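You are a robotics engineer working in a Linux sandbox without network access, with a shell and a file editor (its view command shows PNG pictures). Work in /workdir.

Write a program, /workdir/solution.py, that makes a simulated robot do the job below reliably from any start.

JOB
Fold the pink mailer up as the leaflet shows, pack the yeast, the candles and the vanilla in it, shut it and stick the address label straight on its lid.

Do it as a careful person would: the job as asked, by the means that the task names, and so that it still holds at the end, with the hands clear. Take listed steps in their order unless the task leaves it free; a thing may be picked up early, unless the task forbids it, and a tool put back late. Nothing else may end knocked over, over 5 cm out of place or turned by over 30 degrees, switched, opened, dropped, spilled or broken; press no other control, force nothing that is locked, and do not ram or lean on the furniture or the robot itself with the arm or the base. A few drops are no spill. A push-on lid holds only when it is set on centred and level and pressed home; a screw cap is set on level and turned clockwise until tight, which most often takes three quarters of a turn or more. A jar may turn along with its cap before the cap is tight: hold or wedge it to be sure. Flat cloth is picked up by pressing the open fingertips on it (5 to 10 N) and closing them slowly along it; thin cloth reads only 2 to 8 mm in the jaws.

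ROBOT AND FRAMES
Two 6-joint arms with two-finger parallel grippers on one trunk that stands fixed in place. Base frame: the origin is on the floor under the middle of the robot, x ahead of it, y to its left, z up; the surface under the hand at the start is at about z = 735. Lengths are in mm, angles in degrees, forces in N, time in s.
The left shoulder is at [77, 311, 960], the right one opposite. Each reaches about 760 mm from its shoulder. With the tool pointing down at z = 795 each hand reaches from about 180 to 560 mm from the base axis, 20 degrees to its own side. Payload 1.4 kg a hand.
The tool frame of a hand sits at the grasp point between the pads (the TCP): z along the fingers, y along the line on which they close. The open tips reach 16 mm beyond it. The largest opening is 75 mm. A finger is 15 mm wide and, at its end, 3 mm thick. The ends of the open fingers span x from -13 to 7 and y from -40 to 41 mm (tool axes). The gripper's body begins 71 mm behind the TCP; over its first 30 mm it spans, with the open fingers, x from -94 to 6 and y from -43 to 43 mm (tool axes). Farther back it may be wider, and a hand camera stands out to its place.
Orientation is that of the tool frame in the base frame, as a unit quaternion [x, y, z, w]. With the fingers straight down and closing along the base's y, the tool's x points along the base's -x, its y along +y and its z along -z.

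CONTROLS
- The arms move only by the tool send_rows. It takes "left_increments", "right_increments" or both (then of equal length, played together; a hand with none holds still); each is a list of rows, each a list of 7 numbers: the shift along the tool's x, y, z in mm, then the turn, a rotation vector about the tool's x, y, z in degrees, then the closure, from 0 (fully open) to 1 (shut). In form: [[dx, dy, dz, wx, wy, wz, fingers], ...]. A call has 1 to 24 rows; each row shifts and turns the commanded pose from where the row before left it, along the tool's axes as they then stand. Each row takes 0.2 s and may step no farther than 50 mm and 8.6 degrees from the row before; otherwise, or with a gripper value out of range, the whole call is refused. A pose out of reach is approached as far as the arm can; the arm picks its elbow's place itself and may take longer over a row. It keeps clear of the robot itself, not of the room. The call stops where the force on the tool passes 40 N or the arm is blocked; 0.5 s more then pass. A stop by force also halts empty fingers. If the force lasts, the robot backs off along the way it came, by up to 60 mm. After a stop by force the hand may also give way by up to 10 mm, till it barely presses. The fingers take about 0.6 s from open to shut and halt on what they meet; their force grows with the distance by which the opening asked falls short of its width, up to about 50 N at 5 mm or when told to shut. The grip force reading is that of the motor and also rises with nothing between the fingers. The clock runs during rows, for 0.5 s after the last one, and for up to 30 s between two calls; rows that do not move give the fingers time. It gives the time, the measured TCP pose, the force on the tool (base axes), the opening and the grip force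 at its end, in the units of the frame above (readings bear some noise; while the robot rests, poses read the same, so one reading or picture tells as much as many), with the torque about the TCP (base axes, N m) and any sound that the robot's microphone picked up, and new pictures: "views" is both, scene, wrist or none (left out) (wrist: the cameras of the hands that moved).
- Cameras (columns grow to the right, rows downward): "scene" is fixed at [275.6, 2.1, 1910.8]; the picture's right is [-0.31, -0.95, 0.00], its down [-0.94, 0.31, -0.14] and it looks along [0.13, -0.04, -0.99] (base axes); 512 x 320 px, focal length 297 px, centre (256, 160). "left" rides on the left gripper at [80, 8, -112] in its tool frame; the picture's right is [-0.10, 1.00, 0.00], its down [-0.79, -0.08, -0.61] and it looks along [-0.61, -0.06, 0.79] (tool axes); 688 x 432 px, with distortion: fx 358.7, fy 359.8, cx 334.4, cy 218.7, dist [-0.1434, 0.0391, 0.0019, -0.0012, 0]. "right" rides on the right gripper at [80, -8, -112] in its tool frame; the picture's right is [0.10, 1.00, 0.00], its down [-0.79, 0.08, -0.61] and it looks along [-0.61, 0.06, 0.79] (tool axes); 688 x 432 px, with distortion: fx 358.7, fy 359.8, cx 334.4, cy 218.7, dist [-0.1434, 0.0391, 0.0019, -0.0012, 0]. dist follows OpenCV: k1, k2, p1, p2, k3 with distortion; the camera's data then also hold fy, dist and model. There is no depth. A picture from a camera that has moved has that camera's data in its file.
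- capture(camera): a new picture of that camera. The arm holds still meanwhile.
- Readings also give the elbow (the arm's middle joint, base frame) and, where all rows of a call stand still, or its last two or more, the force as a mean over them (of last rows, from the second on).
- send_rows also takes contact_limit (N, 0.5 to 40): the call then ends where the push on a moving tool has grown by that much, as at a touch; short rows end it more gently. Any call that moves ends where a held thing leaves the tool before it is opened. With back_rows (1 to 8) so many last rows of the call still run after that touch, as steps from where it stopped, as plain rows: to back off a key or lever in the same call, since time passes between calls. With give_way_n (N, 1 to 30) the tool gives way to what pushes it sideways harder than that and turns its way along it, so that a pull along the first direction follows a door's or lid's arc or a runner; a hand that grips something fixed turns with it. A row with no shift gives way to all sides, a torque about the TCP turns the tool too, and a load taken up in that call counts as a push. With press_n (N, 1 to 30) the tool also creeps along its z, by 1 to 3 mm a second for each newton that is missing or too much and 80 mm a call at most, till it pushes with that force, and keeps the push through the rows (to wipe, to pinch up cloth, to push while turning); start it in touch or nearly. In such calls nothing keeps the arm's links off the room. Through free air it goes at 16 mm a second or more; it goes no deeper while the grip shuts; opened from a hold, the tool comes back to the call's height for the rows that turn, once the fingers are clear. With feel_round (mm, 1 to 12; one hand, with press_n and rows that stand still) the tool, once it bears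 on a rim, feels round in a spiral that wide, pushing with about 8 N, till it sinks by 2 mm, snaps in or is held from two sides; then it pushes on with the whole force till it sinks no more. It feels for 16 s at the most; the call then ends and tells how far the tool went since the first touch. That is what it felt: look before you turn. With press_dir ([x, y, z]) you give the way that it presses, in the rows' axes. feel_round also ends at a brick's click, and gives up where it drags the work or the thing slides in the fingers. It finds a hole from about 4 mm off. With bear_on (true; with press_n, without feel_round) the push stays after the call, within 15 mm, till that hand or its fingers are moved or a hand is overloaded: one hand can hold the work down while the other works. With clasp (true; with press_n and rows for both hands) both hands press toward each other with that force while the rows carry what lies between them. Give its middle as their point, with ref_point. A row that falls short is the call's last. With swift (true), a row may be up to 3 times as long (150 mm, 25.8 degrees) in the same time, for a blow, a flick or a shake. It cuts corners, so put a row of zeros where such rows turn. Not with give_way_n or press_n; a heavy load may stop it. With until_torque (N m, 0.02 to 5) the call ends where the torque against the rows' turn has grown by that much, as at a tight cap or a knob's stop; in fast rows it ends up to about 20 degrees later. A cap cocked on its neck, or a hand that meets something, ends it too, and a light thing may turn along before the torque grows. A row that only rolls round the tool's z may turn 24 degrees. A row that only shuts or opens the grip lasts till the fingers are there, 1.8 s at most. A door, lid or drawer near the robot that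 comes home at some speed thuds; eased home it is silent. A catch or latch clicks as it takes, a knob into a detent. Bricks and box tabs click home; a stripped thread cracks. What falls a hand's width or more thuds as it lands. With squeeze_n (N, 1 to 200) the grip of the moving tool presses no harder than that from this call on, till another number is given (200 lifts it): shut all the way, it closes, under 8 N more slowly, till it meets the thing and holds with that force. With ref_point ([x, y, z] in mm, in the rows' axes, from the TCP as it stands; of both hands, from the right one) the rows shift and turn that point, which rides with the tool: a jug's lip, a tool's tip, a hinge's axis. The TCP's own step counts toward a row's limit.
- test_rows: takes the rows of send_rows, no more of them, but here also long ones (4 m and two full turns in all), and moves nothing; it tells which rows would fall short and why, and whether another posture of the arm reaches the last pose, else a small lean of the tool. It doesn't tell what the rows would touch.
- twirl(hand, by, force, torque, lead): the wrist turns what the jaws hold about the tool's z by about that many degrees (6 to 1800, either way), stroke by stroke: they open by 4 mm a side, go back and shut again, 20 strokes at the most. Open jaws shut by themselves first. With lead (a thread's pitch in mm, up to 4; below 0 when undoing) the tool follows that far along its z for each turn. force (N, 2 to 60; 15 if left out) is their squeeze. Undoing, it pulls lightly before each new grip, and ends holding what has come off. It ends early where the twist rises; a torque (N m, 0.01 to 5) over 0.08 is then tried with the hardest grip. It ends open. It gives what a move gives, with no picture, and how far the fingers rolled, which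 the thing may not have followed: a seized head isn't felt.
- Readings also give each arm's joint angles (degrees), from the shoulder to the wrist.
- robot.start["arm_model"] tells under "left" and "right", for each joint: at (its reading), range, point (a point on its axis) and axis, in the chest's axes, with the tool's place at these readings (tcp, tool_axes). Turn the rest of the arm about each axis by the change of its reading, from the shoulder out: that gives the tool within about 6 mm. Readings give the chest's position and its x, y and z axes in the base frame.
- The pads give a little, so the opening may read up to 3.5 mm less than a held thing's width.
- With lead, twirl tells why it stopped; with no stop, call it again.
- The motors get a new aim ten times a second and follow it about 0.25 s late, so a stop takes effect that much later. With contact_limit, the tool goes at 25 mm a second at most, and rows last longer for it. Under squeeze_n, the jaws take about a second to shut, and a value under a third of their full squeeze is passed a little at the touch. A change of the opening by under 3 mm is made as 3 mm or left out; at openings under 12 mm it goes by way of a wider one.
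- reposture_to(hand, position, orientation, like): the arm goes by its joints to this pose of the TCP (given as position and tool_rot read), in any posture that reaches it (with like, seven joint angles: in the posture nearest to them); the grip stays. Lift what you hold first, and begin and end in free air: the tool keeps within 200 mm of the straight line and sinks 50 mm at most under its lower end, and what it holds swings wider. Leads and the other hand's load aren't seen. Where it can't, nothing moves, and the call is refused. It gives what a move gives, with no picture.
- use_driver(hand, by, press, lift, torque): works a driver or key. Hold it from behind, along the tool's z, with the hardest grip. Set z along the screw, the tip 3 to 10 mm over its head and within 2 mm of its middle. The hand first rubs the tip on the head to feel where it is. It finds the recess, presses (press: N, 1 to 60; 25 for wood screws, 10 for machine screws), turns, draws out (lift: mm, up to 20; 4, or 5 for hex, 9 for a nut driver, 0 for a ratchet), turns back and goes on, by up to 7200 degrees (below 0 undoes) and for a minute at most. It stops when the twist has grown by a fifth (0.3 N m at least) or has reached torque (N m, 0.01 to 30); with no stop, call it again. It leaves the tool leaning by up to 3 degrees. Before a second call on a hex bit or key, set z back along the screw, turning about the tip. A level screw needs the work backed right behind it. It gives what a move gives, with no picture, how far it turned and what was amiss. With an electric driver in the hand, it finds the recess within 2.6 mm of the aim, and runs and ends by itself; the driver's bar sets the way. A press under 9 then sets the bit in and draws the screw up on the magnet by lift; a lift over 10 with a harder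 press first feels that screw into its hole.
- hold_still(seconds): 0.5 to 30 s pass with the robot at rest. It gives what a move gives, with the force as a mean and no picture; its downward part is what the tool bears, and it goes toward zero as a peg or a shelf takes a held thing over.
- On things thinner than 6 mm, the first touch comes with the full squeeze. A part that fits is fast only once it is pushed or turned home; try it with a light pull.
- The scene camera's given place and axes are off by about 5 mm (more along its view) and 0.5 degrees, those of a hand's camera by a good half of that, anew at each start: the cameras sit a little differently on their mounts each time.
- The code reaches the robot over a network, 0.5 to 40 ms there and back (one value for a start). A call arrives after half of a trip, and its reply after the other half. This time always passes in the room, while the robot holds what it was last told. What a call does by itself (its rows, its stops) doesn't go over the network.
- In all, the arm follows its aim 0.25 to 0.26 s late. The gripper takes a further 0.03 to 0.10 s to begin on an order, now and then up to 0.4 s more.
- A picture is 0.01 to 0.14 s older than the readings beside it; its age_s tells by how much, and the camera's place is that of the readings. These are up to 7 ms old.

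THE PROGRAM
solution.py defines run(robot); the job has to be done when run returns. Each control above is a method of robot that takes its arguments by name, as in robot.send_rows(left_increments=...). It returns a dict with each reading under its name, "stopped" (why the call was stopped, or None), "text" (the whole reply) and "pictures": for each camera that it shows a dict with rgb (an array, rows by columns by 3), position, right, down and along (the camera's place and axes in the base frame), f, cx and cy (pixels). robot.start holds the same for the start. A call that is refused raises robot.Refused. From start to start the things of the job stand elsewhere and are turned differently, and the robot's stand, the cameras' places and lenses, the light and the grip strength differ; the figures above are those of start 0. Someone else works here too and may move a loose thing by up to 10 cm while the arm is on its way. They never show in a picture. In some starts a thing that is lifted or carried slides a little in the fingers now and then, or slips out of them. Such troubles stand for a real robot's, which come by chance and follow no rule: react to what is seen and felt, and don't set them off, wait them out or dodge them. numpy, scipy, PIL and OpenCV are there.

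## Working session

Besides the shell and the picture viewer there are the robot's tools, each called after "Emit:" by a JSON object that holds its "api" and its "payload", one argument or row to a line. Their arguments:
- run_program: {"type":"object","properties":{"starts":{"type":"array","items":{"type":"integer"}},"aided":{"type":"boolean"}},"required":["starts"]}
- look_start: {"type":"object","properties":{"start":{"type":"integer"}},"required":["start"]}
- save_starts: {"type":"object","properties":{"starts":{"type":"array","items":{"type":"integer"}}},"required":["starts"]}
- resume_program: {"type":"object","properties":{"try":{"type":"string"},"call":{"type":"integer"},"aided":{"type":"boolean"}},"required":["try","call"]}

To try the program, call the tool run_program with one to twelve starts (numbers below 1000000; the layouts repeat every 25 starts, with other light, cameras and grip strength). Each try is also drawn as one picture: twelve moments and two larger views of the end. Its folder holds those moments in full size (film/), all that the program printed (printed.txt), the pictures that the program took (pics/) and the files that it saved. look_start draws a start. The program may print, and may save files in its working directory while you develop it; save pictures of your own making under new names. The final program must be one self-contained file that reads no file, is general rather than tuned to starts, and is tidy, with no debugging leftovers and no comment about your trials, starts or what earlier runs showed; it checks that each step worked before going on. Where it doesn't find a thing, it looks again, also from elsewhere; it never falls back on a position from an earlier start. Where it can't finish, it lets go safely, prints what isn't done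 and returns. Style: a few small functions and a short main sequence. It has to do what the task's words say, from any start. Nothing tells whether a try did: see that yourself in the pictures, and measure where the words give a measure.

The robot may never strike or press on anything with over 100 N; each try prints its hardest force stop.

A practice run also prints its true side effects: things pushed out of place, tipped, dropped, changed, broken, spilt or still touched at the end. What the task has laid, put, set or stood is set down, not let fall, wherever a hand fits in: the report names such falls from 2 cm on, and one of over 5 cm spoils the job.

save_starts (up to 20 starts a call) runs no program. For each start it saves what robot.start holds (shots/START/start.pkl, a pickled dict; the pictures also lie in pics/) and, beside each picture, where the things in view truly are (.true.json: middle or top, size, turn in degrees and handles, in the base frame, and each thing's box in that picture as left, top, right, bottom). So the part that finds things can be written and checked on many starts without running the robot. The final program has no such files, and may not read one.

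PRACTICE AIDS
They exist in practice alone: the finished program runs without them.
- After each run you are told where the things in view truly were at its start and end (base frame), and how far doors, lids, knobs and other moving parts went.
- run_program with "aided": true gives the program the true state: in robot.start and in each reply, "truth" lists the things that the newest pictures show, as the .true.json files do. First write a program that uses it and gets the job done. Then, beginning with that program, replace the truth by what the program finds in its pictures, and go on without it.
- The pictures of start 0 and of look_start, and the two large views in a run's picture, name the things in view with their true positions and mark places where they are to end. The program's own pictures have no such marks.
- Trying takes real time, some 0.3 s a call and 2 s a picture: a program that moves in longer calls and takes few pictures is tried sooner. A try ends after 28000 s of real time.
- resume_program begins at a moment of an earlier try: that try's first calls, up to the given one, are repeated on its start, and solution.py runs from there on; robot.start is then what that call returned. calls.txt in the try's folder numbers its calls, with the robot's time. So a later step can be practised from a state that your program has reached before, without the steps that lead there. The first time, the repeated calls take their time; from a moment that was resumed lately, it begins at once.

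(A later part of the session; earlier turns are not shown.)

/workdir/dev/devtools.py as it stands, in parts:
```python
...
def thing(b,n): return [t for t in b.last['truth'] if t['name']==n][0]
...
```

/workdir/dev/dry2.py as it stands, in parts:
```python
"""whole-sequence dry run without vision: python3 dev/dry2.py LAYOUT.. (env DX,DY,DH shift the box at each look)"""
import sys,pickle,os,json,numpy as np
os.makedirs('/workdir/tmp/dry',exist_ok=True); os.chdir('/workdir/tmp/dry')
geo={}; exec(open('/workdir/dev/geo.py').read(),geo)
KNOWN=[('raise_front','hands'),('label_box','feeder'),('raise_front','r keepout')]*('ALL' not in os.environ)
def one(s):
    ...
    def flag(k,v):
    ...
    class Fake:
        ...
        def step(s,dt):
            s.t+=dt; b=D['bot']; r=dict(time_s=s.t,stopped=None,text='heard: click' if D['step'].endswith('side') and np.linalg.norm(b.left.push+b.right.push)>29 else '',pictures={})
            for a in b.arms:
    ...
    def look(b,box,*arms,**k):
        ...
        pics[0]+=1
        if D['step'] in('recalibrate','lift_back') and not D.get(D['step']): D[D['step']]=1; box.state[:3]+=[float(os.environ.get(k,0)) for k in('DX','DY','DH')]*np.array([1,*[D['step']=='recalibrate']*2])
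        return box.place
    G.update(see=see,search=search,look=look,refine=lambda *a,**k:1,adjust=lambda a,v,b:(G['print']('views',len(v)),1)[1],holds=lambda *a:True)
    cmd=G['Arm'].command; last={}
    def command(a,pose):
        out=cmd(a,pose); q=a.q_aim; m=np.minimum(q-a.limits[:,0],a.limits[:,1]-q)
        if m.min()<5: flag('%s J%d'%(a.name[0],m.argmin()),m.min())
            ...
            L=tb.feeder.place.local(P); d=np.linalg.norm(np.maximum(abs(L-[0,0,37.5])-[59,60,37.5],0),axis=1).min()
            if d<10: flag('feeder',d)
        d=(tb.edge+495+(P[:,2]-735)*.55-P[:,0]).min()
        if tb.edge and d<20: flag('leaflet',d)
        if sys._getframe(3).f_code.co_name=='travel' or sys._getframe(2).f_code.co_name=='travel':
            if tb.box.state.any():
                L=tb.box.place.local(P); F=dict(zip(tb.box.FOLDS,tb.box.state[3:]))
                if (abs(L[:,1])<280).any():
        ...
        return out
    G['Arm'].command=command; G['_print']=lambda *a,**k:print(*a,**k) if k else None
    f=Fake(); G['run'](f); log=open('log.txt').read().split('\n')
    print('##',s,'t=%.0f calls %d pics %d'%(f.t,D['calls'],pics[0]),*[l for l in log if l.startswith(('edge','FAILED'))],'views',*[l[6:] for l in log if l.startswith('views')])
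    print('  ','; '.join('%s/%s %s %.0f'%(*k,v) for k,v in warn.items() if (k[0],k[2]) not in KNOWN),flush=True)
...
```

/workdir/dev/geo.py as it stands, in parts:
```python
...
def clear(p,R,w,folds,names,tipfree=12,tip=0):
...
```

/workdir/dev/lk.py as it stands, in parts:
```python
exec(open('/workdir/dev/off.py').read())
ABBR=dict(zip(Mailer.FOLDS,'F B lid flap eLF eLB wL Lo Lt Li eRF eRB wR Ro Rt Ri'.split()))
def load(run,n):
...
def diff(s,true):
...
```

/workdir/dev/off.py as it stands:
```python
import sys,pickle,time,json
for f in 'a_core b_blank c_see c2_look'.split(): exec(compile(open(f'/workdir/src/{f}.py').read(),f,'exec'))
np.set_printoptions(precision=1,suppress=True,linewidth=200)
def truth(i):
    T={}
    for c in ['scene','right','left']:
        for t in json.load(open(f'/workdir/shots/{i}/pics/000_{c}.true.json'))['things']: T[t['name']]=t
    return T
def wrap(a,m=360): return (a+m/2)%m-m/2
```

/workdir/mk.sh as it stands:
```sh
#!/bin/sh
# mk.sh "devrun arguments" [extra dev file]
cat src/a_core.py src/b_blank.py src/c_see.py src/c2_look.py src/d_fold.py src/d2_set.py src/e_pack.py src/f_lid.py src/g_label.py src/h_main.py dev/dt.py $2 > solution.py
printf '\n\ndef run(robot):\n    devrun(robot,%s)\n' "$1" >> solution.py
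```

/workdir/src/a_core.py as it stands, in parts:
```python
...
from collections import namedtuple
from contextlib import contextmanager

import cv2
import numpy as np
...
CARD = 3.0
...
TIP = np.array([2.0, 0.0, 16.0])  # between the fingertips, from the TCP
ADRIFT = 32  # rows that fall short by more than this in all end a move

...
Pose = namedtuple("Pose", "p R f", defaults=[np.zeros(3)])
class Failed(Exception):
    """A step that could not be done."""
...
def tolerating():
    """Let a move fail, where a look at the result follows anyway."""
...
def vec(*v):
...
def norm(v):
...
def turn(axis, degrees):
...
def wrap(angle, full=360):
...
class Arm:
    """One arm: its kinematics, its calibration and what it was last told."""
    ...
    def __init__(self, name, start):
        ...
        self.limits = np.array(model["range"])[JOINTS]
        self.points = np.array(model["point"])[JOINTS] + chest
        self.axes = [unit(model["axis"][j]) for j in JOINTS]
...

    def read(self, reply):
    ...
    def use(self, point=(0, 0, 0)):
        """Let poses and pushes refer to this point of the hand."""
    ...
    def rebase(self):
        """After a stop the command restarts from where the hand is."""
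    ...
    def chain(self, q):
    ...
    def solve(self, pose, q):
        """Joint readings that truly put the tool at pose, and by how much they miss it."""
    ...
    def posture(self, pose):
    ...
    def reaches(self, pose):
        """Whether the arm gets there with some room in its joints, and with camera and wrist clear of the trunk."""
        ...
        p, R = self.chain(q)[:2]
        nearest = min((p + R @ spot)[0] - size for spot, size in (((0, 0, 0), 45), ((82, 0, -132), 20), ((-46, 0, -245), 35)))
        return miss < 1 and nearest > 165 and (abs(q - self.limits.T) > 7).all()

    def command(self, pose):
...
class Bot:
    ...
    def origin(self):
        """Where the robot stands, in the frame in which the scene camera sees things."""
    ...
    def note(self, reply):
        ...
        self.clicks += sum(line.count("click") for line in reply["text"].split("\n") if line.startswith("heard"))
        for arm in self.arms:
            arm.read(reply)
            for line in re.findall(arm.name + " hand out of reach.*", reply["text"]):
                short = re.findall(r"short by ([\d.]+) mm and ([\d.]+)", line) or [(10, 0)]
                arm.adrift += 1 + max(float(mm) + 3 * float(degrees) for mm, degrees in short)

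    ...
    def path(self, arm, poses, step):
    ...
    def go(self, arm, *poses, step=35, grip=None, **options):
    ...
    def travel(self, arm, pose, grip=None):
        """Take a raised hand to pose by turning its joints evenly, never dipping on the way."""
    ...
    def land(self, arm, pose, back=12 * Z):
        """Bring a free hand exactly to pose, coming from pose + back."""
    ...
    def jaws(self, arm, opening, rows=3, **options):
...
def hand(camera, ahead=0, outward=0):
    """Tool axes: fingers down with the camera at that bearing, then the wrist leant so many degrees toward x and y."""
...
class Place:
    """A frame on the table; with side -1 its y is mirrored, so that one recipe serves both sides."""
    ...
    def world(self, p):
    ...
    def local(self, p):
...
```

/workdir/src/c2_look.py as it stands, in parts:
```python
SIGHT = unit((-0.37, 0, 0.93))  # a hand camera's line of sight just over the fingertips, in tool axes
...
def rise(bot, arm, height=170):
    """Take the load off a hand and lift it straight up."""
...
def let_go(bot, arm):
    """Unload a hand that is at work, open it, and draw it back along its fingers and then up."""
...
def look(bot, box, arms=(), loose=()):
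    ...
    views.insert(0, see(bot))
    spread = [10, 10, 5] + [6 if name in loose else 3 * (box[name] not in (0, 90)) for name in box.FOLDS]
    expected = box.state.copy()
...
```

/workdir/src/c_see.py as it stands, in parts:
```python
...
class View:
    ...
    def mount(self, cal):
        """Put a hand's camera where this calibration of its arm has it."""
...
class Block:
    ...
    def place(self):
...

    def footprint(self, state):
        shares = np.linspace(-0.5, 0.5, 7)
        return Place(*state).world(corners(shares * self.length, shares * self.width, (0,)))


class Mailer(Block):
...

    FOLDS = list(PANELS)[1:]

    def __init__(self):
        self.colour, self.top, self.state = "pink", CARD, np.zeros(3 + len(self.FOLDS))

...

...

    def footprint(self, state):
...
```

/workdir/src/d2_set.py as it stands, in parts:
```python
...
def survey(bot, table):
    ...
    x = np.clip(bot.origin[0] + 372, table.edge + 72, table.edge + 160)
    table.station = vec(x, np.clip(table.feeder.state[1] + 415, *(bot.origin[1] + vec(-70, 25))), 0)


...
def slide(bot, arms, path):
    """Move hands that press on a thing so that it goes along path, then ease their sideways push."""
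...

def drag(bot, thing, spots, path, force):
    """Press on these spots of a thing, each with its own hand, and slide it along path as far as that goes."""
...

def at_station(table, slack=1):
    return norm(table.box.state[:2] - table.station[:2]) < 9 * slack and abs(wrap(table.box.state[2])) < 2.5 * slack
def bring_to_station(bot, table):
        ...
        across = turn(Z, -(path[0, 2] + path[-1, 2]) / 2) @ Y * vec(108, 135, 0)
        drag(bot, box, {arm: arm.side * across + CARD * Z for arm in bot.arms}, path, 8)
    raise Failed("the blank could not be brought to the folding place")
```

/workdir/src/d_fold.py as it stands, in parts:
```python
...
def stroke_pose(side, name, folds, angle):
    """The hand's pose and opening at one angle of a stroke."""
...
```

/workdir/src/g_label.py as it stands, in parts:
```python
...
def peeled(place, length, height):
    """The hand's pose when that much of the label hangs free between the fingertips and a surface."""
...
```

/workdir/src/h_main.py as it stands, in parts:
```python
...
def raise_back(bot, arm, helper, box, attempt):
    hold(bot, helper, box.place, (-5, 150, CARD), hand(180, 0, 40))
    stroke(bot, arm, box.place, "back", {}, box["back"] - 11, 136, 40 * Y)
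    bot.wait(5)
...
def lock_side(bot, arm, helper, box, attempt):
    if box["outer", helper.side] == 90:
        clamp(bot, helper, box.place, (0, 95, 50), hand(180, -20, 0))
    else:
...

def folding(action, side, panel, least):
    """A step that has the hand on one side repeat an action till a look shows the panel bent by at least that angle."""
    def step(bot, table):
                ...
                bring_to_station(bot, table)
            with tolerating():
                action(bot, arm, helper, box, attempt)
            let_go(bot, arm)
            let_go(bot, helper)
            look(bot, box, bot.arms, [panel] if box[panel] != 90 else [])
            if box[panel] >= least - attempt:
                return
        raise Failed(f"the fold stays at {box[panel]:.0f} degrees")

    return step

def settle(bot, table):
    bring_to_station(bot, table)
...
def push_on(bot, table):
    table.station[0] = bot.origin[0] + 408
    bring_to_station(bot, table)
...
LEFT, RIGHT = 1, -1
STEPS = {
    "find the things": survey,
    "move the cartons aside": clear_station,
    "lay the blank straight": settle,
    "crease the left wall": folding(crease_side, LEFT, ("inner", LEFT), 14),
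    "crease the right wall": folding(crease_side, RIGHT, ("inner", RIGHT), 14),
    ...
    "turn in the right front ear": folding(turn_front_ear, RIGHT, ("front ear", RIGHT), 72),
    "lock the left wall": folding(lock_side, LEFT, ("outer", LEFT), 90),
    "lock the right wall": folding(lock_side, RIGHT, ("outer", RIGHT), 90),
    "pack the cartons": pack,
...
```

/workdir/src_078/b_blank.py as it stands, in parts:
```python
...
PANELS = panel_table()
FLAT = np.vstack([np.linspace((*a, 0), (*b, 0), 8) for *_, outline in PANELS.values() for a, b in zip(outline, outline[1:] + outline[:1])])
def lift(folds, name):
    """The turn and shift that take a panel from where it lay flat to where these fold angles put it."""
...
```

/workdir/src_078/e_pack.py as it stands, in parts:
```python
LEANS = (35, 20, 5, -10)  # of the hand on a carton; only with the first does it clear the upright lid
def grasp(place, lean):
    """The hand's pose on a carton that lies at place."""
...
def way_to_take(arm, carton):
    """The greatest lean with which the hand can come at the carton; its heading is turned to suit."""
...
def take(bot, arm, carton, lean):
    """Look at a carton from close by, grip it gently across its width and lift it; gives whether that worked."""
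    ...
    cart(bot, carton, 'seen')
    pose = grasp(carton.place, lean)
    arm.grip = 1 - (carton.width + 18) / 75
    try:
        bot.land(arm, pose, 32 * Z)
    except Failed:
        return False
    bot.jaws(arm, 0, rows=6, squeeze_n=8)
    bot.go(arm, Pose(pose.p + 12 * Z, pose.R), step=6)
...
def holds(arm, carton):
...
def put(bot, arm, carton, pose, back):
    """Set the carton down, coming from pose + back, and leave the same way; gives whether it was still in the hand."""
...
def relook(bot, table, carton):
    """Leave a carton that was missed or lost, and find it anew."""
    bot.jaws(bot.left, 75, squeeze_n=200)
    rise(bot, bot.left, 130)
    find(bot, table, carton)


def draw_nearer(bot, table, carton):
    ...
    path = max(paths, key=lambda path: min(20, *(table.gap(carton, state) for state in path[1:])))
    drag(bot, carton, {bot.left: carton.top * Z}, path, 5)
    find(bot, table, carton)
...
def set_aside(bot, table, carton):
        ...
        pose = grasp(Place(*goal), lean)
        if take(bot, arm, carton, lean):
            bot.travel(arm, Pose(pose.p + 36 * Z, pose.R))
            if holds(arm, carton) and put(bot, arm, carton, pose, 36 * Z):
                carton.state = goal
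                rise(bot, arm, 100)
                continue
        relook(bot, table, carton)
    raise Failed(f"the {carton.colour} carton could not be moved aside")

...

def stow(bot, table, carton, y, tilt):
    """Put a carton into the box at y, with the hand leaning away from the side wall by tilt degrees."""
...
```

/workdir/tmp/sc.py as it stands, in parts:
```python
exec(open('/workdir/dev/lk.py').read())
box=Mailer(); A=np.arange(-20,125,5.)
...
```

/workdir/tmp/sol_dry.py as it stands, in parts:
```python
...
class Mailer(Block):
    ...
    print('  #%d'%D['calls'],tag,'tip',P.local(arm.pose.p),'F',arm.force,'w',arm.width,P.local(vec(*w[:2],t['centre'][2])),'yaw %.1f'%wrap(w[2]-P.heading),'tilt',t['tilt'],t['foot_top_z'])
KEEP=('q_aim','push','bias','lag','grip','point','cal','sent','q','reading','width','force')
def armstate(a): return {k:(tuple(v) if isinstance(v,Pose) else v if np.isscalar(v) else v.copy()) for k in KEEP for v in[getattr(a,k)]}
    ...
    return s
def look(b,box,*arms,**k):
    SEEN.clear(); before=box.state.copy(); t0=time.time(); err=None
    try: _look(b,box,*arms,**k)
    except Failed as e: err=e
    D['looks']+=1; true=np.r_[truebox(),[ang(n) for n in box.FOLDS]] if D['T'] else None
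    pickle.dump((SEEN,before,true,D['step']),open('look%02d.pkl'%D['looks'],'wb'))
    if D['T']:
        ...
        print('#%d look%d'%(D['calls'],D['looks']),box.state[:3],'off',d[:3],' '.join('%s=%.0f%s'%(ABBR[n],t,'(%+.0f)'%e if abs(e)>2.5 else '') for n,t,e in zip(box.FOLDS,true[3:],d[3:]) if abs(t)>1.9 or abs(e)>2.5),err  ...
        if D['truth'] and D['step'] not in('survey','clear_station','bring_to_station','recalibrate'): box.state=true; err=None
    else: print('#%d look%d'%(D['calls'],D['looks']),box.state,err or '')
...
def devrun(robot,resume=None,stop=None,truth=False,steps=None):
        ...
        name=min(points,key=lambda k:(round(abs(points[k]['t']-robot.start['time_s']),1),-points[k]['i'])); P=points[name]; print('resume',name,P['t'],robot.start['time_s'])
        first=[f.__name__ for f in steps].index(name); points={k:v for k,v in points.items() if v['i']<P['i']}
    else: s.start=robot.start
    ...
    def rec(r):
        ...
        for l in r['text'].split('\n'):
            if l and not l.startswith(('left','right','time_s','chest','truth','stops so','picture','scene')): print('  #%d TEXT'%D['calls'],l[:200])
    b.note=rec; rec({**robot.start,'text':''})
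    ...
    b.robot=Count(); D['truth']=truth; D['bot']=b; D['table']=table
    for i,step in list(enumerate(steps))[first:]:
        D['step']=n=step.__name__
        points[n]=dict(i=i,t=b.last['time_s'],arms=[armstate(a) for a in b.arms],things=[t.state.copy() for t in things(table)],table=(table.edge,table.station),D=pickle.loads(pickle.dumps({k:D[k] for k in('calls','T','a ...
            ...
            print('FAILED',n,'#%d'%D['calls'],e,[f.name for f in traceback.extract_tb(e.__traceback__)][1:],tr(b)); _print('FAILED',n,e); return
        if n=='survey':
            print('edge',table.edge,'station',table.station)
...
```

```bash
cd /workdir && python3 - <<'E'
def sub(f,a,b,n=1):
    s=open(f).read(); assert s.count(a)>=1,(f,a); open(f,'w').write(s.replace(a,b) if n==0 else s.replace(a,b,n))
f='src/a_core.py'
sub(f,'''        for arm in self.arms:
            arm.rebase()
        raise Failed(stop)
''','''        for arm in self.arms:
            arm.rebase()
            arm.busy |= arm in targets
        raise Failed(stop)
''')
f='src/h_main.py'
s=open(f).read()
a=s.index('def folding('); b=s.index('def settle(')
s=s[:a]+'''def folding(action, side, panel, least=None):
    """A step in which the hand on one side repeats an action till a look shows the panel bent by at least that angle.

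    With no angle given, the action itself tells whether it has worked.
    """

    def step(bot, table):
        box, (arm, helper) = table.box, bot.arms[::side]
        for attempt in range(4):
            if max(box["outer", LEFT], box["outer", RIGHT]) < 10 and not at_station(table, 1.8):
                bring_to_station(bot, table)
            sure = False
            with tolerating():
                action(bot, arm, helper, box, attempt)
                sure = not least
            let_go(bot, arm)
            let_go(bot, helper)
            look(bot, box, bot.arms, [] if sure else [panel])
            if sure or least and box[panel] >= least - attempt:
                return
        raise Failed(f"the fold stays at {box[panel]:.0f} degrees")

    return step


'''+s[b:]
s=s.replace('("outer", LEFT), 90)','("outer", LEFT))').replace('("outer", RIGHT), 90)','("outer", RIGHT))').replace('if box["outer", helper.side] == 90:','if box["outer", helper.side] > 85:')
open(f,'w').write(s)

f='src/e_pack.py'
s=open(f).read()
s=s.replace('''    pose = grasp(carton.place, lean)
    arm.grip = 1 - (carton.width + 18) / 75
    try:
        bot.land(arm, pose, 32 * Z)
    except Failed:
        return False
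''','''    pose = grasp(carton.place, lean)
    arm.grip = 1 - (carton.width + 18) / 75
    bot.land(arm, pose, 32 * Z)
''')
s=s.replace('''        if take(bot, arm, carton, lean):
            bot.travel(arm, Pose(pose.p + 36 * Z, pose.R))
            if holds(arm, carton) and put(bot, arm, carton, pose, 36 * Z):
                carton.state = goal
                rise(bot, arm, 100)
                continue
        relook(bot, table, carton)
''','''        with tolerating():
            if take(bot, arm, carton, lean):
                bot.travel(arm, Pose(pose.p + 36 * Z, pose.R))
                if holds(arm, carton) and put(bot, arm, carton, pose, 36 * Z):
                    carton.state = goal
                    rise(bot, arm, 100)
                    continue
        relook(bot, table, carton)
''')
s=s.replace('''    """Leave a carton that was missed or lost, and find it anew."""
    bot.jaws(bot.left, 75, squeeze_n=200)
    rise(bot, bot.left, 130)
    find(bot, table, carton)
''','''    """Leave a carton that was missed or lost, and find it anew."""
    bot.jaws(bot.left, carton.width + 12, squeeze_n=200)
    rise(bot, bot.left, 130)
    find(bot, table, carton)
''')
a=s.index('def stow(')
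s=s[:a]+'''def bring_in(bot, arm, box, carton, y, tilt):
    """Set the held carton down in the box at y, the hand leaning away from the side wall by tilt; gives whether it got there."""
    lean, edge = turn(X, tilt), np.sign(tilt) * carton.width / 2 * Y
    pose = box(vec(3, y, CARD) - edge + lean @ (edge + 7 * Z), lean @ hand(180, -35, 0))
    back = 100 * box.axes @ lean @ Z
    low, high = (box((3, 215, z), hand(180, -35, 0)) for z in (45, 110))
    with tolerating():
        bot.travel(arm, low)
        if not holds(arm, carton):
            return False
        bot.go(arm, high, Pose(pose.p + back, pose.R), step=25)
        arrived = holds(arm, carton) and put(bot, arm, carton, pose, back)
        bot.go(arm, high)
        return arrived
    if holds(arm, carton):
        rise(bot, arm, 110)
        bot.go(arm, high, low, step=25)
        home = grasp(carton.place, 35)
        bot.travel(arm, Pose(home.p + 36 * Z, home.R))
        put(bot, arm, carton, home, 36 * Z)
    return False


def stow(bot, table, carton, y, tilt):
    arm, box = bot.left, table.box
    for _ in range(5):
        if way_to_take(arm, carton) != LEANS[0]:
            set_aside(bot, table, carton)
        with tolerating():
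            if take(bot, arm, carton, 35) and bring_in(bot, arm, box.place, carton, y, tilt):
                return
        relook(bot, table, carton)
        look(bot, box)
        if (abs(box.place.local(carton.place.origin))[:2] < (55, 88)).all():
            return
    raise Failed(f"the {carton.colour} carton could not be put into the box")


def pack(bot, table):
    for name, y, tilt in (("yeast", 50, 23), ("candles", -54, -23), ("vanilla", -4, 0)):
        stow(bot, table, table.cartons[name], y, tilt)
    rise(bot, bot.left)
    look(bot, table.box, bot.arms)
'''
open(f,'w').write(s)

f='src/c_see.py'
s=open(f).read()
s=s.replace('''    def footprint(self, state):
        return Place(*state[:3]).world(FLAT)
''','''    def footprint(self, state):
        return Place(*state[:3]).world(shadow(tuple(self.state[3:])))
''').replace('''    FOLDS = list(PANELS)[1:]

''','').replace('self.FOLDS','FOLDS')
open(f,'w').write(s)
sub('src/c2_look.py','box.FOLDS','FOLDS',0)
f='src/b_blank.py'
s=open(f).read()
a=s.index('FLAT = '); b=s.index('\n',a)
s=s[:a]+'FOLDS = list(PANELS)[1:]'+s[b:]+'''

@lru_cache(1)
def shadow(angles):
    """Points on the table under the edges of the panels, when the folds have these angles."""
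    points = []
    for name, (*_, outline) in PANELS.items():
        R, t = lift(dict(zip(FOLDS, angles)), name)
        points += [np.linspace(a, b, 8) @ R.T[:2] + t for a, b in zip(outline, outline[1:] + outline[:1])]
    return np.vstack(points) * (X + Y)
'''
open(f,'w').write(s)
sub('src/a_core.py','''from contextlib import contextmanager
''','''from contextlib import contextmanager
from functools import lru_cache
''')

# dev tools
f='dev/dt.py'
s=open(f).read()
s=s.replace('box.FOLDS','FOLDS')
s=s.replace('''def look(b,box,*arms,**k):
    SEEN.clear(); before=box.state.copy(); t0=time.time(); err=None
    try: _look(b,box,*arms,**k)''','''_crease=crease
def crease(*a):
    h=_crease(*a); print('  held',h); return h
def look(b,box,arms=(),loose=()):
    SEEN.clear(); before=box.state.copy(); t0=time.time(); err=None
    try: _look(b,box,arms,loose)''')
s=s.replace("pickle.dump((SEEN,before,true,D['step']),","pickle.dump((SEEN,before,true,D['step'],loose),")
s=s.replace("D['step'] not in('survey','clear_station','bring_to_station','recalibrate'): box.state=true","D['step'] not in list(STEPS)[:3]: box.state=true")
s=s.replace("first=[f.__name__ for f in steps].index(name)","first=list(steps).index(name)")
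s=s.replace('''            if l and not l.startswith(''','''            if 'out of reach' in l or l and not l.startswith(''')
s=s.replace('''    for i,step in list(enumerate(steps))[first:]:
        D['step']=n=step.__name__''','''    for i,(n,step) in list(enumerate(steps.items()))[first:]:
        D['step']=n''')
s=s.replace("if n=='survey':","if i==0:").replace("'reading','width','force')","'reading','width','force','busy','adrift')")
s=s.replace("print('  #%d TEXT'%D['calls'],l[:200])","print('  #%d TEXT'%D['calls'],l.replace('approached as far as the arm can: ','')[:170])")
open(f,'w').write(s)
sub('dev/lk.py','Mailer.FOLDS','FOLDS',0)
f='dev/dry2.py'
s=open(f).read()
s=s.replace("KNOWN=[('raise_front','hands'),('label_box','feeder'),('raise_front','r keepout')]","KNOWN=[('raise the front wall','hands'),('stick on the label','feeder'),('raise the front wall','r keepout'),('crease the front wall','r keepout')]")
s=s.replace("D['step'].endswith('side')","D['step'].startswith('lock')")
s=s.replace("def look(b,box,*arms,**k):","def look(b,box,arms=(),loose=()):")
s=s.replace("""        if D['step'] in('recalibrate','lift_back') and not D.get(D['step']): D[D['step']]=1; box.state[:3]+=[float(os.environ.get(k,0)) for k in('DX','DY','DH')]*np.array([1,*[D['step']=='recalibrate']*2])""",
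"""        if D['step'] in('crease the left wall','crease the front wall') and not D.get(D['step']): D[D['step']]=1; box.state[:3]=D['table'].station+[float(os.environ.get(k,0)) for k in('DX','DY','DH')]""")
s=s.replace("cmd=G['Arm'].command; last={}\n    def command(a,pose):\n        out=cmd(a,pose);","cmd=G['Arm'].steer; last={}\n    def command(a,*args):\n        out=cmd(a,*args);")
s=s.replace("G['Arm'].command=command","G['Arm'].steer=command").replace("tb.box.FOLDS","G['FOLDS']")
s=s.replace("if sys._getframe(3).f_code.co_name=='travel' or sys._getframe(2).f_code.co_name=='travel':","if 'travel' in [sys._getframe(i).f_code.co_name for i in(1,2)] or 'let_go' in [sys._getframe(i).f_code.co_name for i in range(4,9)] and p[2]>735+100:")
s=s.replace("if l.startswith(('edge','FAILED'))]","if l.startswith(('edge','FAILED','trouble'))]")
open(f,'w').write(s)
E
sh mk.sh ""; cp solution.py tmp/sol_dry.py; time python3 dev/dry2.py 17 3
```

```text
## 17 t=1145 calls 704 pics 120 edge 244 station [372.    5.4   0. ] views 10 10 10 10
   lock the right wall/clamp l flap 0; lock the right wall/let_go l flap 12; lock the right wall/rise l flap 12
## 3 t=1137 calls 694 pics 120 edge 196 station [356.   -0.7   0. ] views 10 10 10 10
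   lock the right wall/clamp l flap 0; lock the right wall/let_go l flap 12; lock the right wall/rise l flap 12; pack the cartons/<genexpr> l keepout 157
real	0m54.206s
user	0m54.122s
sys	0m0.096s
```

```bash
cd /workdir && sed -i 's/clamp(bot, helper, box.place, (0, 95, 50), hand(180, -20, 0))/clamp(bot, helper, box.place, (-15, 95, 50), hand(180, -29, 0))/' src/h_main.py && sh mk.sh ""; cp solution.py tmp/sol_dry.py; (timeout 560 python3 dev/dry2.py 0 1 2 4 5 6 7 8 9 10 11 12 > tmp/d1.txt 2>&1 &  timeout 560 python3 dev/dry2.py 13 14 15 16 18 19 20 21 22 23 24 > tmp/d2.txt 2>&1; wait); cat tmp/d1.txt tmp/d2.txt | cut -c1-330
```

```text
## 0 t=1178 calls 723 pics 121 edge 236 station [372. -70.   0.] views 8 11
   lock the right wall/stroke feeder 3; stick on the label/take_label r J2 3
## 1 t=1152 calls 708 pics 122 edge 304 station [376. -70.   0.] views 8 11 9 10
   
## 2 t=1151 calls 715 pics 118 edge 248 station [372.  -19.5   0. ] views 10 11 10 10
   
## 4 t=1199 calls 745 pics 124 edge 208 station [368.  25.   0.] views 10 10 10 10
   
## 5 t=1152 calls 706 pics 121 edge 288 station [372. -61.   0.] views 7 11 10 10
   
## 6 t=1156 calls 716 pics 118 edge 200 station [360. -70.   0.] views 7 10 9 10
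   
## 7 t=1131 calls 693 pics 119 edge 308 station [380.   2.   0.] views 10 11 10 10
   lay the blank straight/hold feeder 5; lay the blank straight/slide feeder 8
## 8 t=1165 calls 724 pics 121 edge 196 station [356. -70.   0.] views 7 10 9 10
   
## 9 t=1138 calls 701 pics 117 edge 248 station [372. -70.   0.] views 8 11 9 10
   
## 10 t=1221 calls 746 pics 119 edge 252 station [372. -70.   0.] views 7 10 9 10
   lay the blank straight/hold feeder 5; lay the blank straight/slide feeder 0
## 11 t=1151 calls 710 pics 121 edge 244 station [372.  25.   0.] views 9 11 10 10
   
## 12 t=1188 calls 720 pics 119 edge 192 station [352. -70.   0.] views 9 10 9 10
   
## 13 t=1160 calls 718 pics 118 edge 284 station [372.  -53.9   0. ] edge 200 station [360. -70.   0.] views 7 9 11 10 9 10 10 10
   
## 14 t=1178 calls 728 pics 120 edge 300 station [372.  -31.1   0. ] views 9 10 10 11 10 10
   find the things/withdraw r J3 3; lay the blank straight/hold feeder 0; lay the blank straight/slide feeder 0
## 15 t=1161 calls 722 pics 120 edge 196 station [356. -70.   0.] views 7 10 9 10
   
## 16 t=1153 calls 709 pics 121 edge 292 station [372.  -20.3   0. ] views 9 11 10 10
   lay the blank straight/hold feeder 0; lay the blank straight/slide feeder 0
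## 18 t=1154 calls 709 pics 121 edge 248 station [372.  -44.9   0. ] views 10 10 10 10
   
## 19 t=1166 calls 722 pics 120 edge 244 station [372. -70.   0.] views 7 10 9 10
   
## 20 t=1135 calls 703 pics 117 edge 288 station [372.  -65.8   0. ] views 9 11 9 10
   
## 21 t=1145 calls 705 pics 121 edge 248 station [372.  -21.3   0. ] views 8 11 10 10
   lay the blank straight/hold feeder 5
## 22 t=1177 calls 725 pics 119 edge 252 station [372. -70.   0.] views 7 10 9 10
   
## 23 t=1158 calls 720 pics 120 edge 264 station [372. -70.   0.] views 7 10 9 10
   
## 24 t=1135 calls 701 pics 117 edge 244 station [372.  25.   0.] views 9 11 10 10
   
```

```bash
cd /workdir && python3 - <<'E'
def sub(f,a,b,n=1):
    s=open(f).read(); assert s.count(a)>=1,(f,a); open(f,'w').write(s.replace(a,b) if n==0 else s.replace(a,b,n))
sub('dev/dry2.py',"os.makedirs('/workdir/tmp/dry',exist_ok=True); os.chdir('/workdir/tmp/dry')","W='/workdir/tmp/dry/'+sys.argv[1]; os.makedirs(W,exist_ok=True); os.chdir(W)")
sub('dev/dry2.py',"            if d<10: flag('feeder',d)","            if d<10: flag('feeder',d)\n            if d<10 and 'V' in os.environ: print(D['step'],'tip',tb.box.place.local(p).round(),'pt',tb.box.place.local(P[np.linalg.norm(np.maximum(abs(L-[0,0,37.5])-[59,60,37.5],0),axis=1).argmin()]).round(),'feeder',tb.feeder.state,d)")
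f='src/d2_set.py'
s=open(f).read()
a=s.index('def drag('); b=s.index('def at_station(')
s=s[:a]+'''def drag(bot, table, thing, spots, path, force):
    """Press on these spots of a thing, each with its own hand, and slide it along path as far as that goes."""

    def works(arm, pose):
        camera = table.feeder.place.local(pose.p + pose.R @ CAMERA)
        return arm.reaches(pose) + 5 * (camera[2] > 105 or abs(camera[:2]).max() > 100)

    with tolerating():
        for arm, spot in spots.items():
            arm.use()
            side, points = Place(0, 0, 0, arm.side), [Place(*state).world(spot + up * Z) for state in path for up in (0, 55)]
            postures = [hand(*posture) for posture in ((90, 0, 35), (90, 0, 12), (120, 0, 15), (150, -10, 15), (150, -35, 25), (110, -30, 40))]
            R = max(postures, key=lambda R: sum(works(arm, Pose(p, side(Z, R).R)) for p in points))
            hold(bot, arm, side, side.local(points[0]), R, force, height=55)
        slide(bot, list(spots), path)
        thing.state[:3] = path[-1]
    for arm in spots:
        rise(bot, arm, 90)
        withdraw(bot, arm)


'''+s[b:]
s=s.replace('drag(bot, box, {','drag(bot, table, box, {')
open(f,'w').write(s)
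sub('src/e_pack.py','drag(bot, carton, {','drag(bot, table, carton, {')
sub('src/a_core.py','''ADRIFT = 32''','''CAMERA = np.array([82.0, 0.0, -132.0])  # the middle of a hand's camera, from TIP
ADRIFT = 32''')
sub('src/a_core.py','((82, 0, -132), 20)','(CAMERA, 20)')
E
sh mk.sh ""; cp solution.py tmp/sol_dry.py; (V=1 timeout 560 python3 dev/dry2.py 0 7 10 > tmp/d1.txt 2>&1 &  timeout 560 python3 dev/dry2.py 14 16 21 > tmp/d2.txt 2>&1; wait); grep -v "^stick" tmp/d1.txt | cut -c1-230; cut -c1-230 tmp/d2.txt; grep "^stick" tmp/d1.txt | head -3
```

```text
lock the right wall tip [ -10. -256.   24.] pt [  -1. -330.   79.] feeder [ 417.8 -468.9  -35. ] 4.912712654716298
lock the right wall tip [ -10. -256.   18.] pt [  -1. -330.   73.] feeder [ 417.8 -468.9  -35. ] 3.2014232595998493
lock the right wall tip [ -10. -256.   12.] pt [  -1. -330.   67.] feeder [ 417.8 -468.9  -35. ] 3.2018464903090234
## 0 t=1176 calls 723 pics 121 edge 284 station [372.  -53.9   0. ] views 9 11 10 10
   lock the right wall/stroke feeder 3; stick on the label/take_label r J2 3
## 7 t=1129 calls 693 pics 119 edge 288 station [372.  -65.8   0. ] views 9 11 9 10
   
## 10 t=1220 calls 746 pics 119 edge 264 station [372. -70.   0.] views 7 10 9 10
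   
## 14 t=1176 calls 728 pics 120 edge 236 station [372. -70.   0.] views 8 11 9 10
   find the things/withdraw r J3 3
## 16 t=1150 calls 709 pics 121 edge 248 station [372.  -19.5   0. ] views 10 11 10 10
   
## 21 t=1143 calls 705 pics 121 edge 308 station [380.   2.   0.] views 10 11 10 10
   
stick on the label tip [-242. -327.   79.] pt [-248. -333.   82.] feeder [ 417.8 -468.9  -35. ] 8.287072050492684
stick on the label tip [-202. -380.   79.] pt [-204. -388.   82.] feeder [ 486.9 -480.8   -4. ] 8.329351426126886
stick on the label tip [-256. -356.   79.] pt [-261. -363.   82.] feeder [ 420.3 -510.8  -28. ] 8.371922014166321
```

```bash
cd /workdir && sed -i 's/np.clip(table.feeder.state\[1\] + 415, /np.clip(table.feeder.footprint(table.feeder.state)[:, 1].max() + 350, /' src/d2_set.py && sh mk.sh ""; cp solution.py tmp/sol_dry.py; (timeout 560 python3 dev/dry2.py 0 4 > tmp/d1.txt 2>&1 &  DX=12 DY=-10 DH=4 timeout 560 python3 dev/dry2.py 24 12 > tmp/d2.txt 2>&1; wait); cat tmp/d1.txt tmp/d2.txt | cut -c1-230; cat > tmp/lk1.py <<'E'
exec(open('/workdir/dev/lk.py').read())
import builtins
for run,n,loose in (('078_start1',13,['front']),('078_start1',17,[('front ear',1)]),('078_start8',12,['back']),('078_start16',12,['back']),('078_start1',11,['back']),('078_start20',8,[('inner',1)]),('078_start5',18,[])):
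    V,b,t,s=load(run,n); box=Mailer(); box.state=b.copy(); it=iter(V)
    lookout=lambda *a:next(it); see=lambda *a:V[-1]; t0=time.time()
    try: look(None,box,V[:-1],loose)
    except Failed as e: print(e)
    print(run,n,diff(box.state,t),'%.1fs'%(time.time()-t0))
E
python3 tmp/lk1.py; sh mk.sh "truth=True"
```

```text
## 0 t=1175 calls 723 pics 121 edge 284 station [372. -36.   0.] views 9 11 10 10
   stick on the label/take_label r J2 3
## 4 t=1199 calls 745 pics 124 edge 292 station [372.  -10.7   0. ] views 9 11 10 10
   
## 24 t=546 calls 312 pics 82 edge 252 station [372. -70.   0.] trouble: the right hand does not reach [ 669. -167.  836.] trouble: the right hand does not reach [ 669. -167.  836.] trouble: the right hand does not reach [ 669. -1
   raise the back wall/lookout r flap 14
## 12 t=597 calls 332 pics 85 edge 192 station [352.  -67.2   0. ] trouble: the right hand does not reach [ 669. -164.  836.] trouble: the right hand does not reach [ 669. -164.  836.] trouble: the right hand does not reach [ 669.
   raise the back wall/lookout r flap 13
078_start1 13 [ 1.9 -0.7 -0.7] B=3(-4) 2.1s
078_start1 17 [-0.1  2.  -0.4] B=3(+80) lid=-1(-4) eLF=88(-3) 2.5s
078_start8 12 [0.1 0.6 0.5] eRF=0(-3) 2.0s
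078_start16 12 [0.7 1.9 0.3] eLF=0(-3) 1.8s
078_start1 11 [-0.6  1.6 -0.7] eRF=0(+6) 1.7s
078_start20 8 [-0.1 -0.1 -0. ]  0.3s
the mailer is not to be seen as it should be
078_start5 18 [ 6.8 -0.4 -2. ] F=87(+3) B=4(+86) eLB=0(+90) 0.9s
```

```bash
cd /workdir && cat > tmp/w.py <<'E'
exec(open('dev/off.py').read()); exec(open('src/d_fold.py').read())
st=pickle.load(open('shots/24/start.pkl','rb')); arm=Arm('right',st); print(arm.limits.T)
for y in(-80,-30,30):
  for x in(400,410,420,430):
    o=[]
    for a in(30,35,45,70,136):
        side=Place(x,y,0,-1); p=stroke_pose(side,'back',{},a)[0]
        for P in(p,Pose(p.p+side.axes@vec(0,40,12),p.R))[:1+(a<40)]:
            q,m=arm.posture(P); mg=np.minimum(q-arm.limits[:,0],arm.limits[:,1]-q); o.append('%d:m%.0f J%d %.0f'%(a,m,mg.argmin(),mg.min()))
    print(x,y,' | '.join(o))
print(q)
E
python3 tmp/w.py
```

```text
[[-148.  -88.    2.  -88.    2. -118.]
 [ 173.  118.  175.   88.  178.  118.]]
400 -80 30:m0 J4 45 | 30:m0 J4 42 | 35:m0 J4 45 | 35:m0 J4 42 | 45:m0 J4 44 | 70:m0 J4 42 | 136:m0 J4 38
410 -80 30:m0 J4 45 | 30:m0 J4 42 | 35:m0 J4 45 | 35:m0 J4 42 | 45:m0 J4 44 | 70:m0 J4 42 | 136:m0 J4 38
420 -80 30:m0 J4 45 | 30:m0 J4 42 | 35:m0 J4 45 | 35:m0 J4 42 | 45:m0 J4 44 | 70:m0 J4 42 | 136:m0 J4 38
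430 -80 30:m0 J2 40 | 30:m0 J2 35 | 35:m0 J4 45 | 35:m0 J2 41 | 45:m0 J4 44 | 70:m0 J4 42 | 136:m0 J4 38
400 -30 30:m0 J4 49 | 30:m0 J4 46 | 35:m0 J4 48 | 35:m0 J4 46 | 45:m0 J4 48 | 70:m0 J4 45 | 136:m0 J4 40
410 -30 30:m0 J4 49 | 30:m0 J4 46 | 35:m0 J4 48 | 35:m0 J4 45 | 45:m0 J4 48 | 70:m0 J4 45 | 136:m0 J4 40
420 -30 30:m0 J2 47 | 30:m0 J4 46 | 35:m0 J4 48 | 35:m0 J4 45 | 45:m0 J4 48 | 70:m0 J4 45 | 136:m0 J4 40
430 -30 30:m0 J2 39 | 30:m0 J2 39 | 35:m0 J2 45 | 35:m0 J2 44 | 45:m0 J4 48 | 70:m0 J4 45 | 136:m0 J4 40
400 30 30:m0 J4 53 | 30:m0 J4 50 | 35:m0 J4 53 | 35:m0 J4 50 | 45:m0 J4 53 | 70:m0 J4 50 | 136:m0 J4 44
410 30 30:m0 J2 49 | 30:m0 J4 50 | 35:m0 J4 53 | 35:m0 J4 50 | 45:m0 J4 52 | 70:m0 J4 49 | 136:m0 J4 44
420 30 30:m0 J2 41 | 30:m0 J2 45 | 35:m0 J2 46 | 35:m0 J2 50 | 45:m0 J4 52 | 70:m0 J4 49 | 136:m0 J4 43
430 30 30:m0 J2 31 | 30:m0 J2 36 | 35:m0 J2 38 | 35:m0 J2 42 | 45:m0 J2 51 | 70:m0 J4 49 | 136:m0 J4 43
[ 22.4  19.3 121.3  13.2  45.1  33. ]
```

```bash
cd /workdir && tail -12 tmp/dry/24/log.txt | cut -c1-200
```

```text
  #268 front 124 r tip -38,60,44 err -0,-0,-0 F 0,0,0 w 2.5 
  #269 front 137 r tip -28,60,38 err -0,-0,-0 F 0,0,0 w 2.5 
  #270 front 150 r tip -20,60,31 err 0,-0,0 F 0,0,0 w 2.5 
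  #271 front 150 r tip -20,60,31 err 0,-0,0 F 0,0,0 w 2.5 
  #272 front 150 r tip -20,60,31 err 0,-0,0 F 0,0,0 w 2.5 
  #275 front left r tip -96,60,67 err 0,0,0 F 0,0,0 w 2.5 
== raise the back wall  resume call 285  t=493
trouble: the right hand does not reach [ 669. -164.  836.]
trouble: the right hand does not reach [ 669. -164.  836.]
trouble: the right hand does not reach [ 669. -164.  836.]
trouble: the right hand does not reach [ 669. -164.  836.]
FAILED raise the back wall #332 the fold stays at 41 degrees ['step'] 
```

```bash
cd /workdir && cat > tmp/w.py <<'E'
exec(open('dev/off.py').read()); exec(open('src/d_fold.py').read())
st=pickle.load(open('shots/24/start.pkl','rb')); arm=Arm('right',st)
side=Place(420,-80,4,-1); p=stroke_pose(side,'back',{},30)[0]; near=p.p+side.axes@vec(0,40,0); print(p.p,near,p.f)
q,m=arm.posture(Pose(vec(*near[:2],865),p.R)); print(q,m)
for dz in(30,12,6,0): q,m=arm.solve(Pose(near+dz*Z,p.R),q); print(q,m)
E
python3 tmp/w.py; grep -n "near" src/d_fold.py
```

```text
[ 666.1 -127.2  823.5] [ 668.9 -167.1  823.5] [-0.5 -0.   0.7]
[-0.6 81.1 10.2 50.6 42.9 11.7] 1.3527056689381207
[-0.6 82.6  9.8 49.8 42.8 11.6] 0.01220823566037121
[-0.6 88.9  5.  52.4 42.8 11.6] 28.698528372677004
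[ -0.7 115.    5.   85.   42.5  10.8] 380.16339437052767
[ -0.7 115.    5.   85.   42.5  10.9] 376.9124334037061
97:    near = p + side.axes @ away
98:    bot.travel(arm, Pose(vec(*near[:2], max(near[2] + 10, TABLE + 130)), R), grip=1)
99:    bot.go(arm, Pose(near + 30 * Z, R), Pose(near + 12 * Z, R))
101:    bot.go(arm, Pose(near, R), Pose(p, R), step=9)
```

```bash
cd /workdir && cat > tmp/w.py <<'E'
exec(open('dev/off.py').read()); exec(open('src/d_fold.py').read())
st=pickle.load(open('shots/24/start.pkl','rb')); arm=Arm('right',st)
for j in range(0,60,5):
    P=arm.chain(vec(0,60,j,30,90,0))[2]; print(j,'%.1f'%norm(P[3]-P[1]),end=' | ')
print(P)
for h in(0,2,4):
  side=Place(420,-80,h,-1); p=stroke_pose(side,'back',{},30)[0]; near=p.p+side.axes@vec(0,40,0)
  print(*arm.posture(Pose(vec(*near[:2],865),p.R)),*arm.posture(p))
E
python3 tmp/w.py
```

```text
0 512.5 | 5 514.7 | 10 515.9 | 15 516.2 | 20 515.5 | 25 513.7 | 30 511.1 | 35 507.4 | 40 502.8 | 45 497.2 | 50 490.6 | 55 483.2 | [[  59.8 -300.2  919.2]
 [  79.8 -300.1  960.1]
 [ 308.5 -300.1 1092.1]
 [ 555.8 -300.1 1043. ]
 [ 630.6 -300.2 1005. ]
 [ 618.6 -300.2  953.5]]
[-2.1 65.  42.9 32.1 44.4 14.5] 0.0007259174139939847 [ 2.  66.7 49.7 20.5 47.  18.9] 0.0004334990496099098
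[-1.3 69.8 33.4 38.  43.6 13.1] 0.015411989435295613 [ 2.7 69.8 43.3 24.8 46.1 17.6] 0.002453667136476104
[-0.6 81.1 10.2 50.6 42.9 11.7] 1.3527056689381207 [ 3.4 73.6 35.3 29.9 45.2 16.2] 0.02323887271541889
```

```bash
cd /workdir && python3 - <<'E'
def sub(f,a,b,n=1):
    s=open(f).read(); assert s.count(a)>=1,(f,a); open(f,'w').write(s.replace(a,b) if n==0 else s.replace(a,b,n))
sub('src/h_main.py','bot.origin[0] + 408','bot.origin[0] + 405')
sub('src/h_main.py','at_station(table, 1.8)','at_station(table, 1.5)')
sub('src/h_main.py','box["back"] - 11','box["back"] - 8')
sub('src/a_core.py','''        self.points = np.array(model''','''        self.limits[2, 0] = 13  # where the elbow is straight
        self.points = np.array(model''')
E
cat > tmp/w.py <<'E'
exec(open('dev/off.py').read()); exec(open('src/g_label.py').read())
for i in range(25):
    st=pickle.load(open(f'shots/{i}/start.pkl','rb')); arm=Arm('right',st); t=truth(i)['address label']; L=Place(*t['centre'][:2],wrap(t['yaw']+90,180)); o=[]
    p,R,_=peeled(L,0,75); back=L.axes@vec(-30,0,0)
    for P in (Pose(p+back+70*Z,R),Pose(p+back+30*Z,R),Pose(p+back,R),Pose(p,R),peeled(L,110,75)):
        q,m=arm.posture(P); mg=np.minimum(q-arm.limits[:,0],arm.limits[:,1]-q); pp,RR=arm.chain(q)[:2]
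        o.append('m%.0f J%d %2.0f'%(m,mg.argmin(),mg.min()))
    V=Pose(L.world(75*Z)-R@(arm.mount[0]+250*SIGHT),R)
    print(i,L.origin[:2],'%.0f'%L.heading,' | '.join(o),'wrist',(p+back+R@vec(-46,0,-245)).round(),arm.reaches(V))
E
python3 tmp/w.py
```

```text
0 [ 385. -446.] -35 m0 J2 12 | m0 J2  6 | m1 J2  3 | m0 J2  9 | m0 J2 24 wrist [ 169. -351.  983.] False
1 [ 490. -453.] 10 m0 J4 54 | m0 J2 50 | m0 J2 49 | m0 J2 53 | m0 J4 58 wrist [ 270. -538.  983.] True
2 [ 524. -518.] -24 m0 J5 35 | m0 J5 35 | m0 J5 35 | m0 J5 34 | m0 J5 34 wrist [ 294. -466.  983.] True
3 [ 472. -430.] 21 m0 J4 48 | m0 J4 48 | m0 J4 48 | m0 J4 50 | m0 J4 52 wrist [ 273. -556.  983.] True
4 [ 614. -447.] 17 m0 J4 55 | m0 J4 55 | m0 J4 55 | m0 J4 57 | m0 J2 57 wrist [ 406. -559.  983.] True
5 [ 566. -453.] -10 m0 J5 41 | m0 J5 41 | m0 J5 41 | m0 J5 40 | m0 J5 39 wrist [ 330. -458.  983.] True
6 [ 539. -505.] -5 m0 J5 54 | m0 J5 54 | m0 J5 54 | m0 J5 52 | m0 J5 50 wrist [ 305. -531.  983.] True
7 [ 447. -478.] -4 m0 J2 39 | m0 J2 35 | m0 J2 34 | m0 J2 39 | m0 J2 50 wrist [ 213. -508.  983.] True
8 [ 552. -428.] -12 m0 J5 37 | m0 J5 37 | m0 J5 37 | m0 J5 36 | m0 J5 35 wrist [ 316. -425.  983.] True
9 [ 469. -546.] 21 m0 J4 44 | m0 J4 44 | m0 J4 44 | m0 J4 45 | m0 J4 47 wrist [ 270. -672.  983.] True
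10 [ 385. -492.] -28 m0 J2 19 | m0 J2 14 | m0 J2 11 | m0 J2 18 | m0 J2 31 wrist [ 159. -424.  983.] False
11 [ 536. -382.] -7 m0 J5 37 | m0 J2 37 | m0 J2 35 | m0 J5 37 | m0 J5 36 wrist [ 301. -399.  983.] True
12 [ 318. -480.] -14 m0 J2 21 | m0 J2 16 | m0 J2 13 | m0 J2 16 | m0 J2 28 wrist [  82. -469.  983.] False
13 [ 526. -568.] -4 m0 J4 59 | m0 J4 59 | m0 J4 59 | m0 J5 59 | m0 J5 57 wrist [ 292. -598.  983.] True
14 [ 408. -504.] 18 m0 J4 44 | m0 J4 44 | m0 J4 44 | m0 J4 45 | m0 J4 47 wrist [ 202. -619.  983.] False
15 [ 518. -521.] 2 m0 J4 57 | m0 J4 57 | m0 J4 57 | m0 J4 58 | m0 J5 60 wrist [ 289. -575.  983.] True
16 [ 447. -411.] -36 m0 J5  9 | m0 J5  9 | m0 J5  9 | m0 J5 12 | m0 J5 14 wrist [ 233. -312.  983.] False
17 [ 432. -404.] -8 m0 J2 22 | m0 J2 18 | m0 J2 16 | m0 J2 22 | m0 J2 35 wrist [ 197. -417.  983.] False
18 [ 466. -380.] 10 m0 J2 37 | m0 J2 33 | m0 J2 31 | m0 J2 36 | m0 J2 48 wrist [ 246. -465.  983.] True
19 [ 608. -491.] 22 m0 J4 50 | m0 J4 50 | m0 J4 50 | m0 J4 51 | m0 J2 39 wrist [ 411. -620.  983.] True
20 [ 473. -581.] -2 m0 J4 53 | m0 J4 53 | m0 J4 53 | m0 J4 55 | m0 J4 57 wrist [ 240. -619.  983.] True
21 [ 392. -428.] 22 m0 J4 44 | m0 J4 44 | m0 J2 43 | m0 J2 44 | m0 J4 48 wrist [ 195. -557.  983.] False
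22 [ 448. -524.] -22 m0 J2 35 | m0 J2 31 | m0 J2 29 | m0 J2 36 | m0 J5 41 wrist [ 216. -480.  983.] True
23 [ 566. -504.] 20 m0 J4 49 | m0 J4 49 | m0 J4 49 | m0 J4 51 | m0 J4 52 wrist [ 364. -626.  983.] True
24 [ 464. -554.] 37 m0 J3 14 | m0 J3 21 | m0 J3 26 | m0 J3 31 | m0 J3 22 wrist [ 307. -730.  983.] True
```

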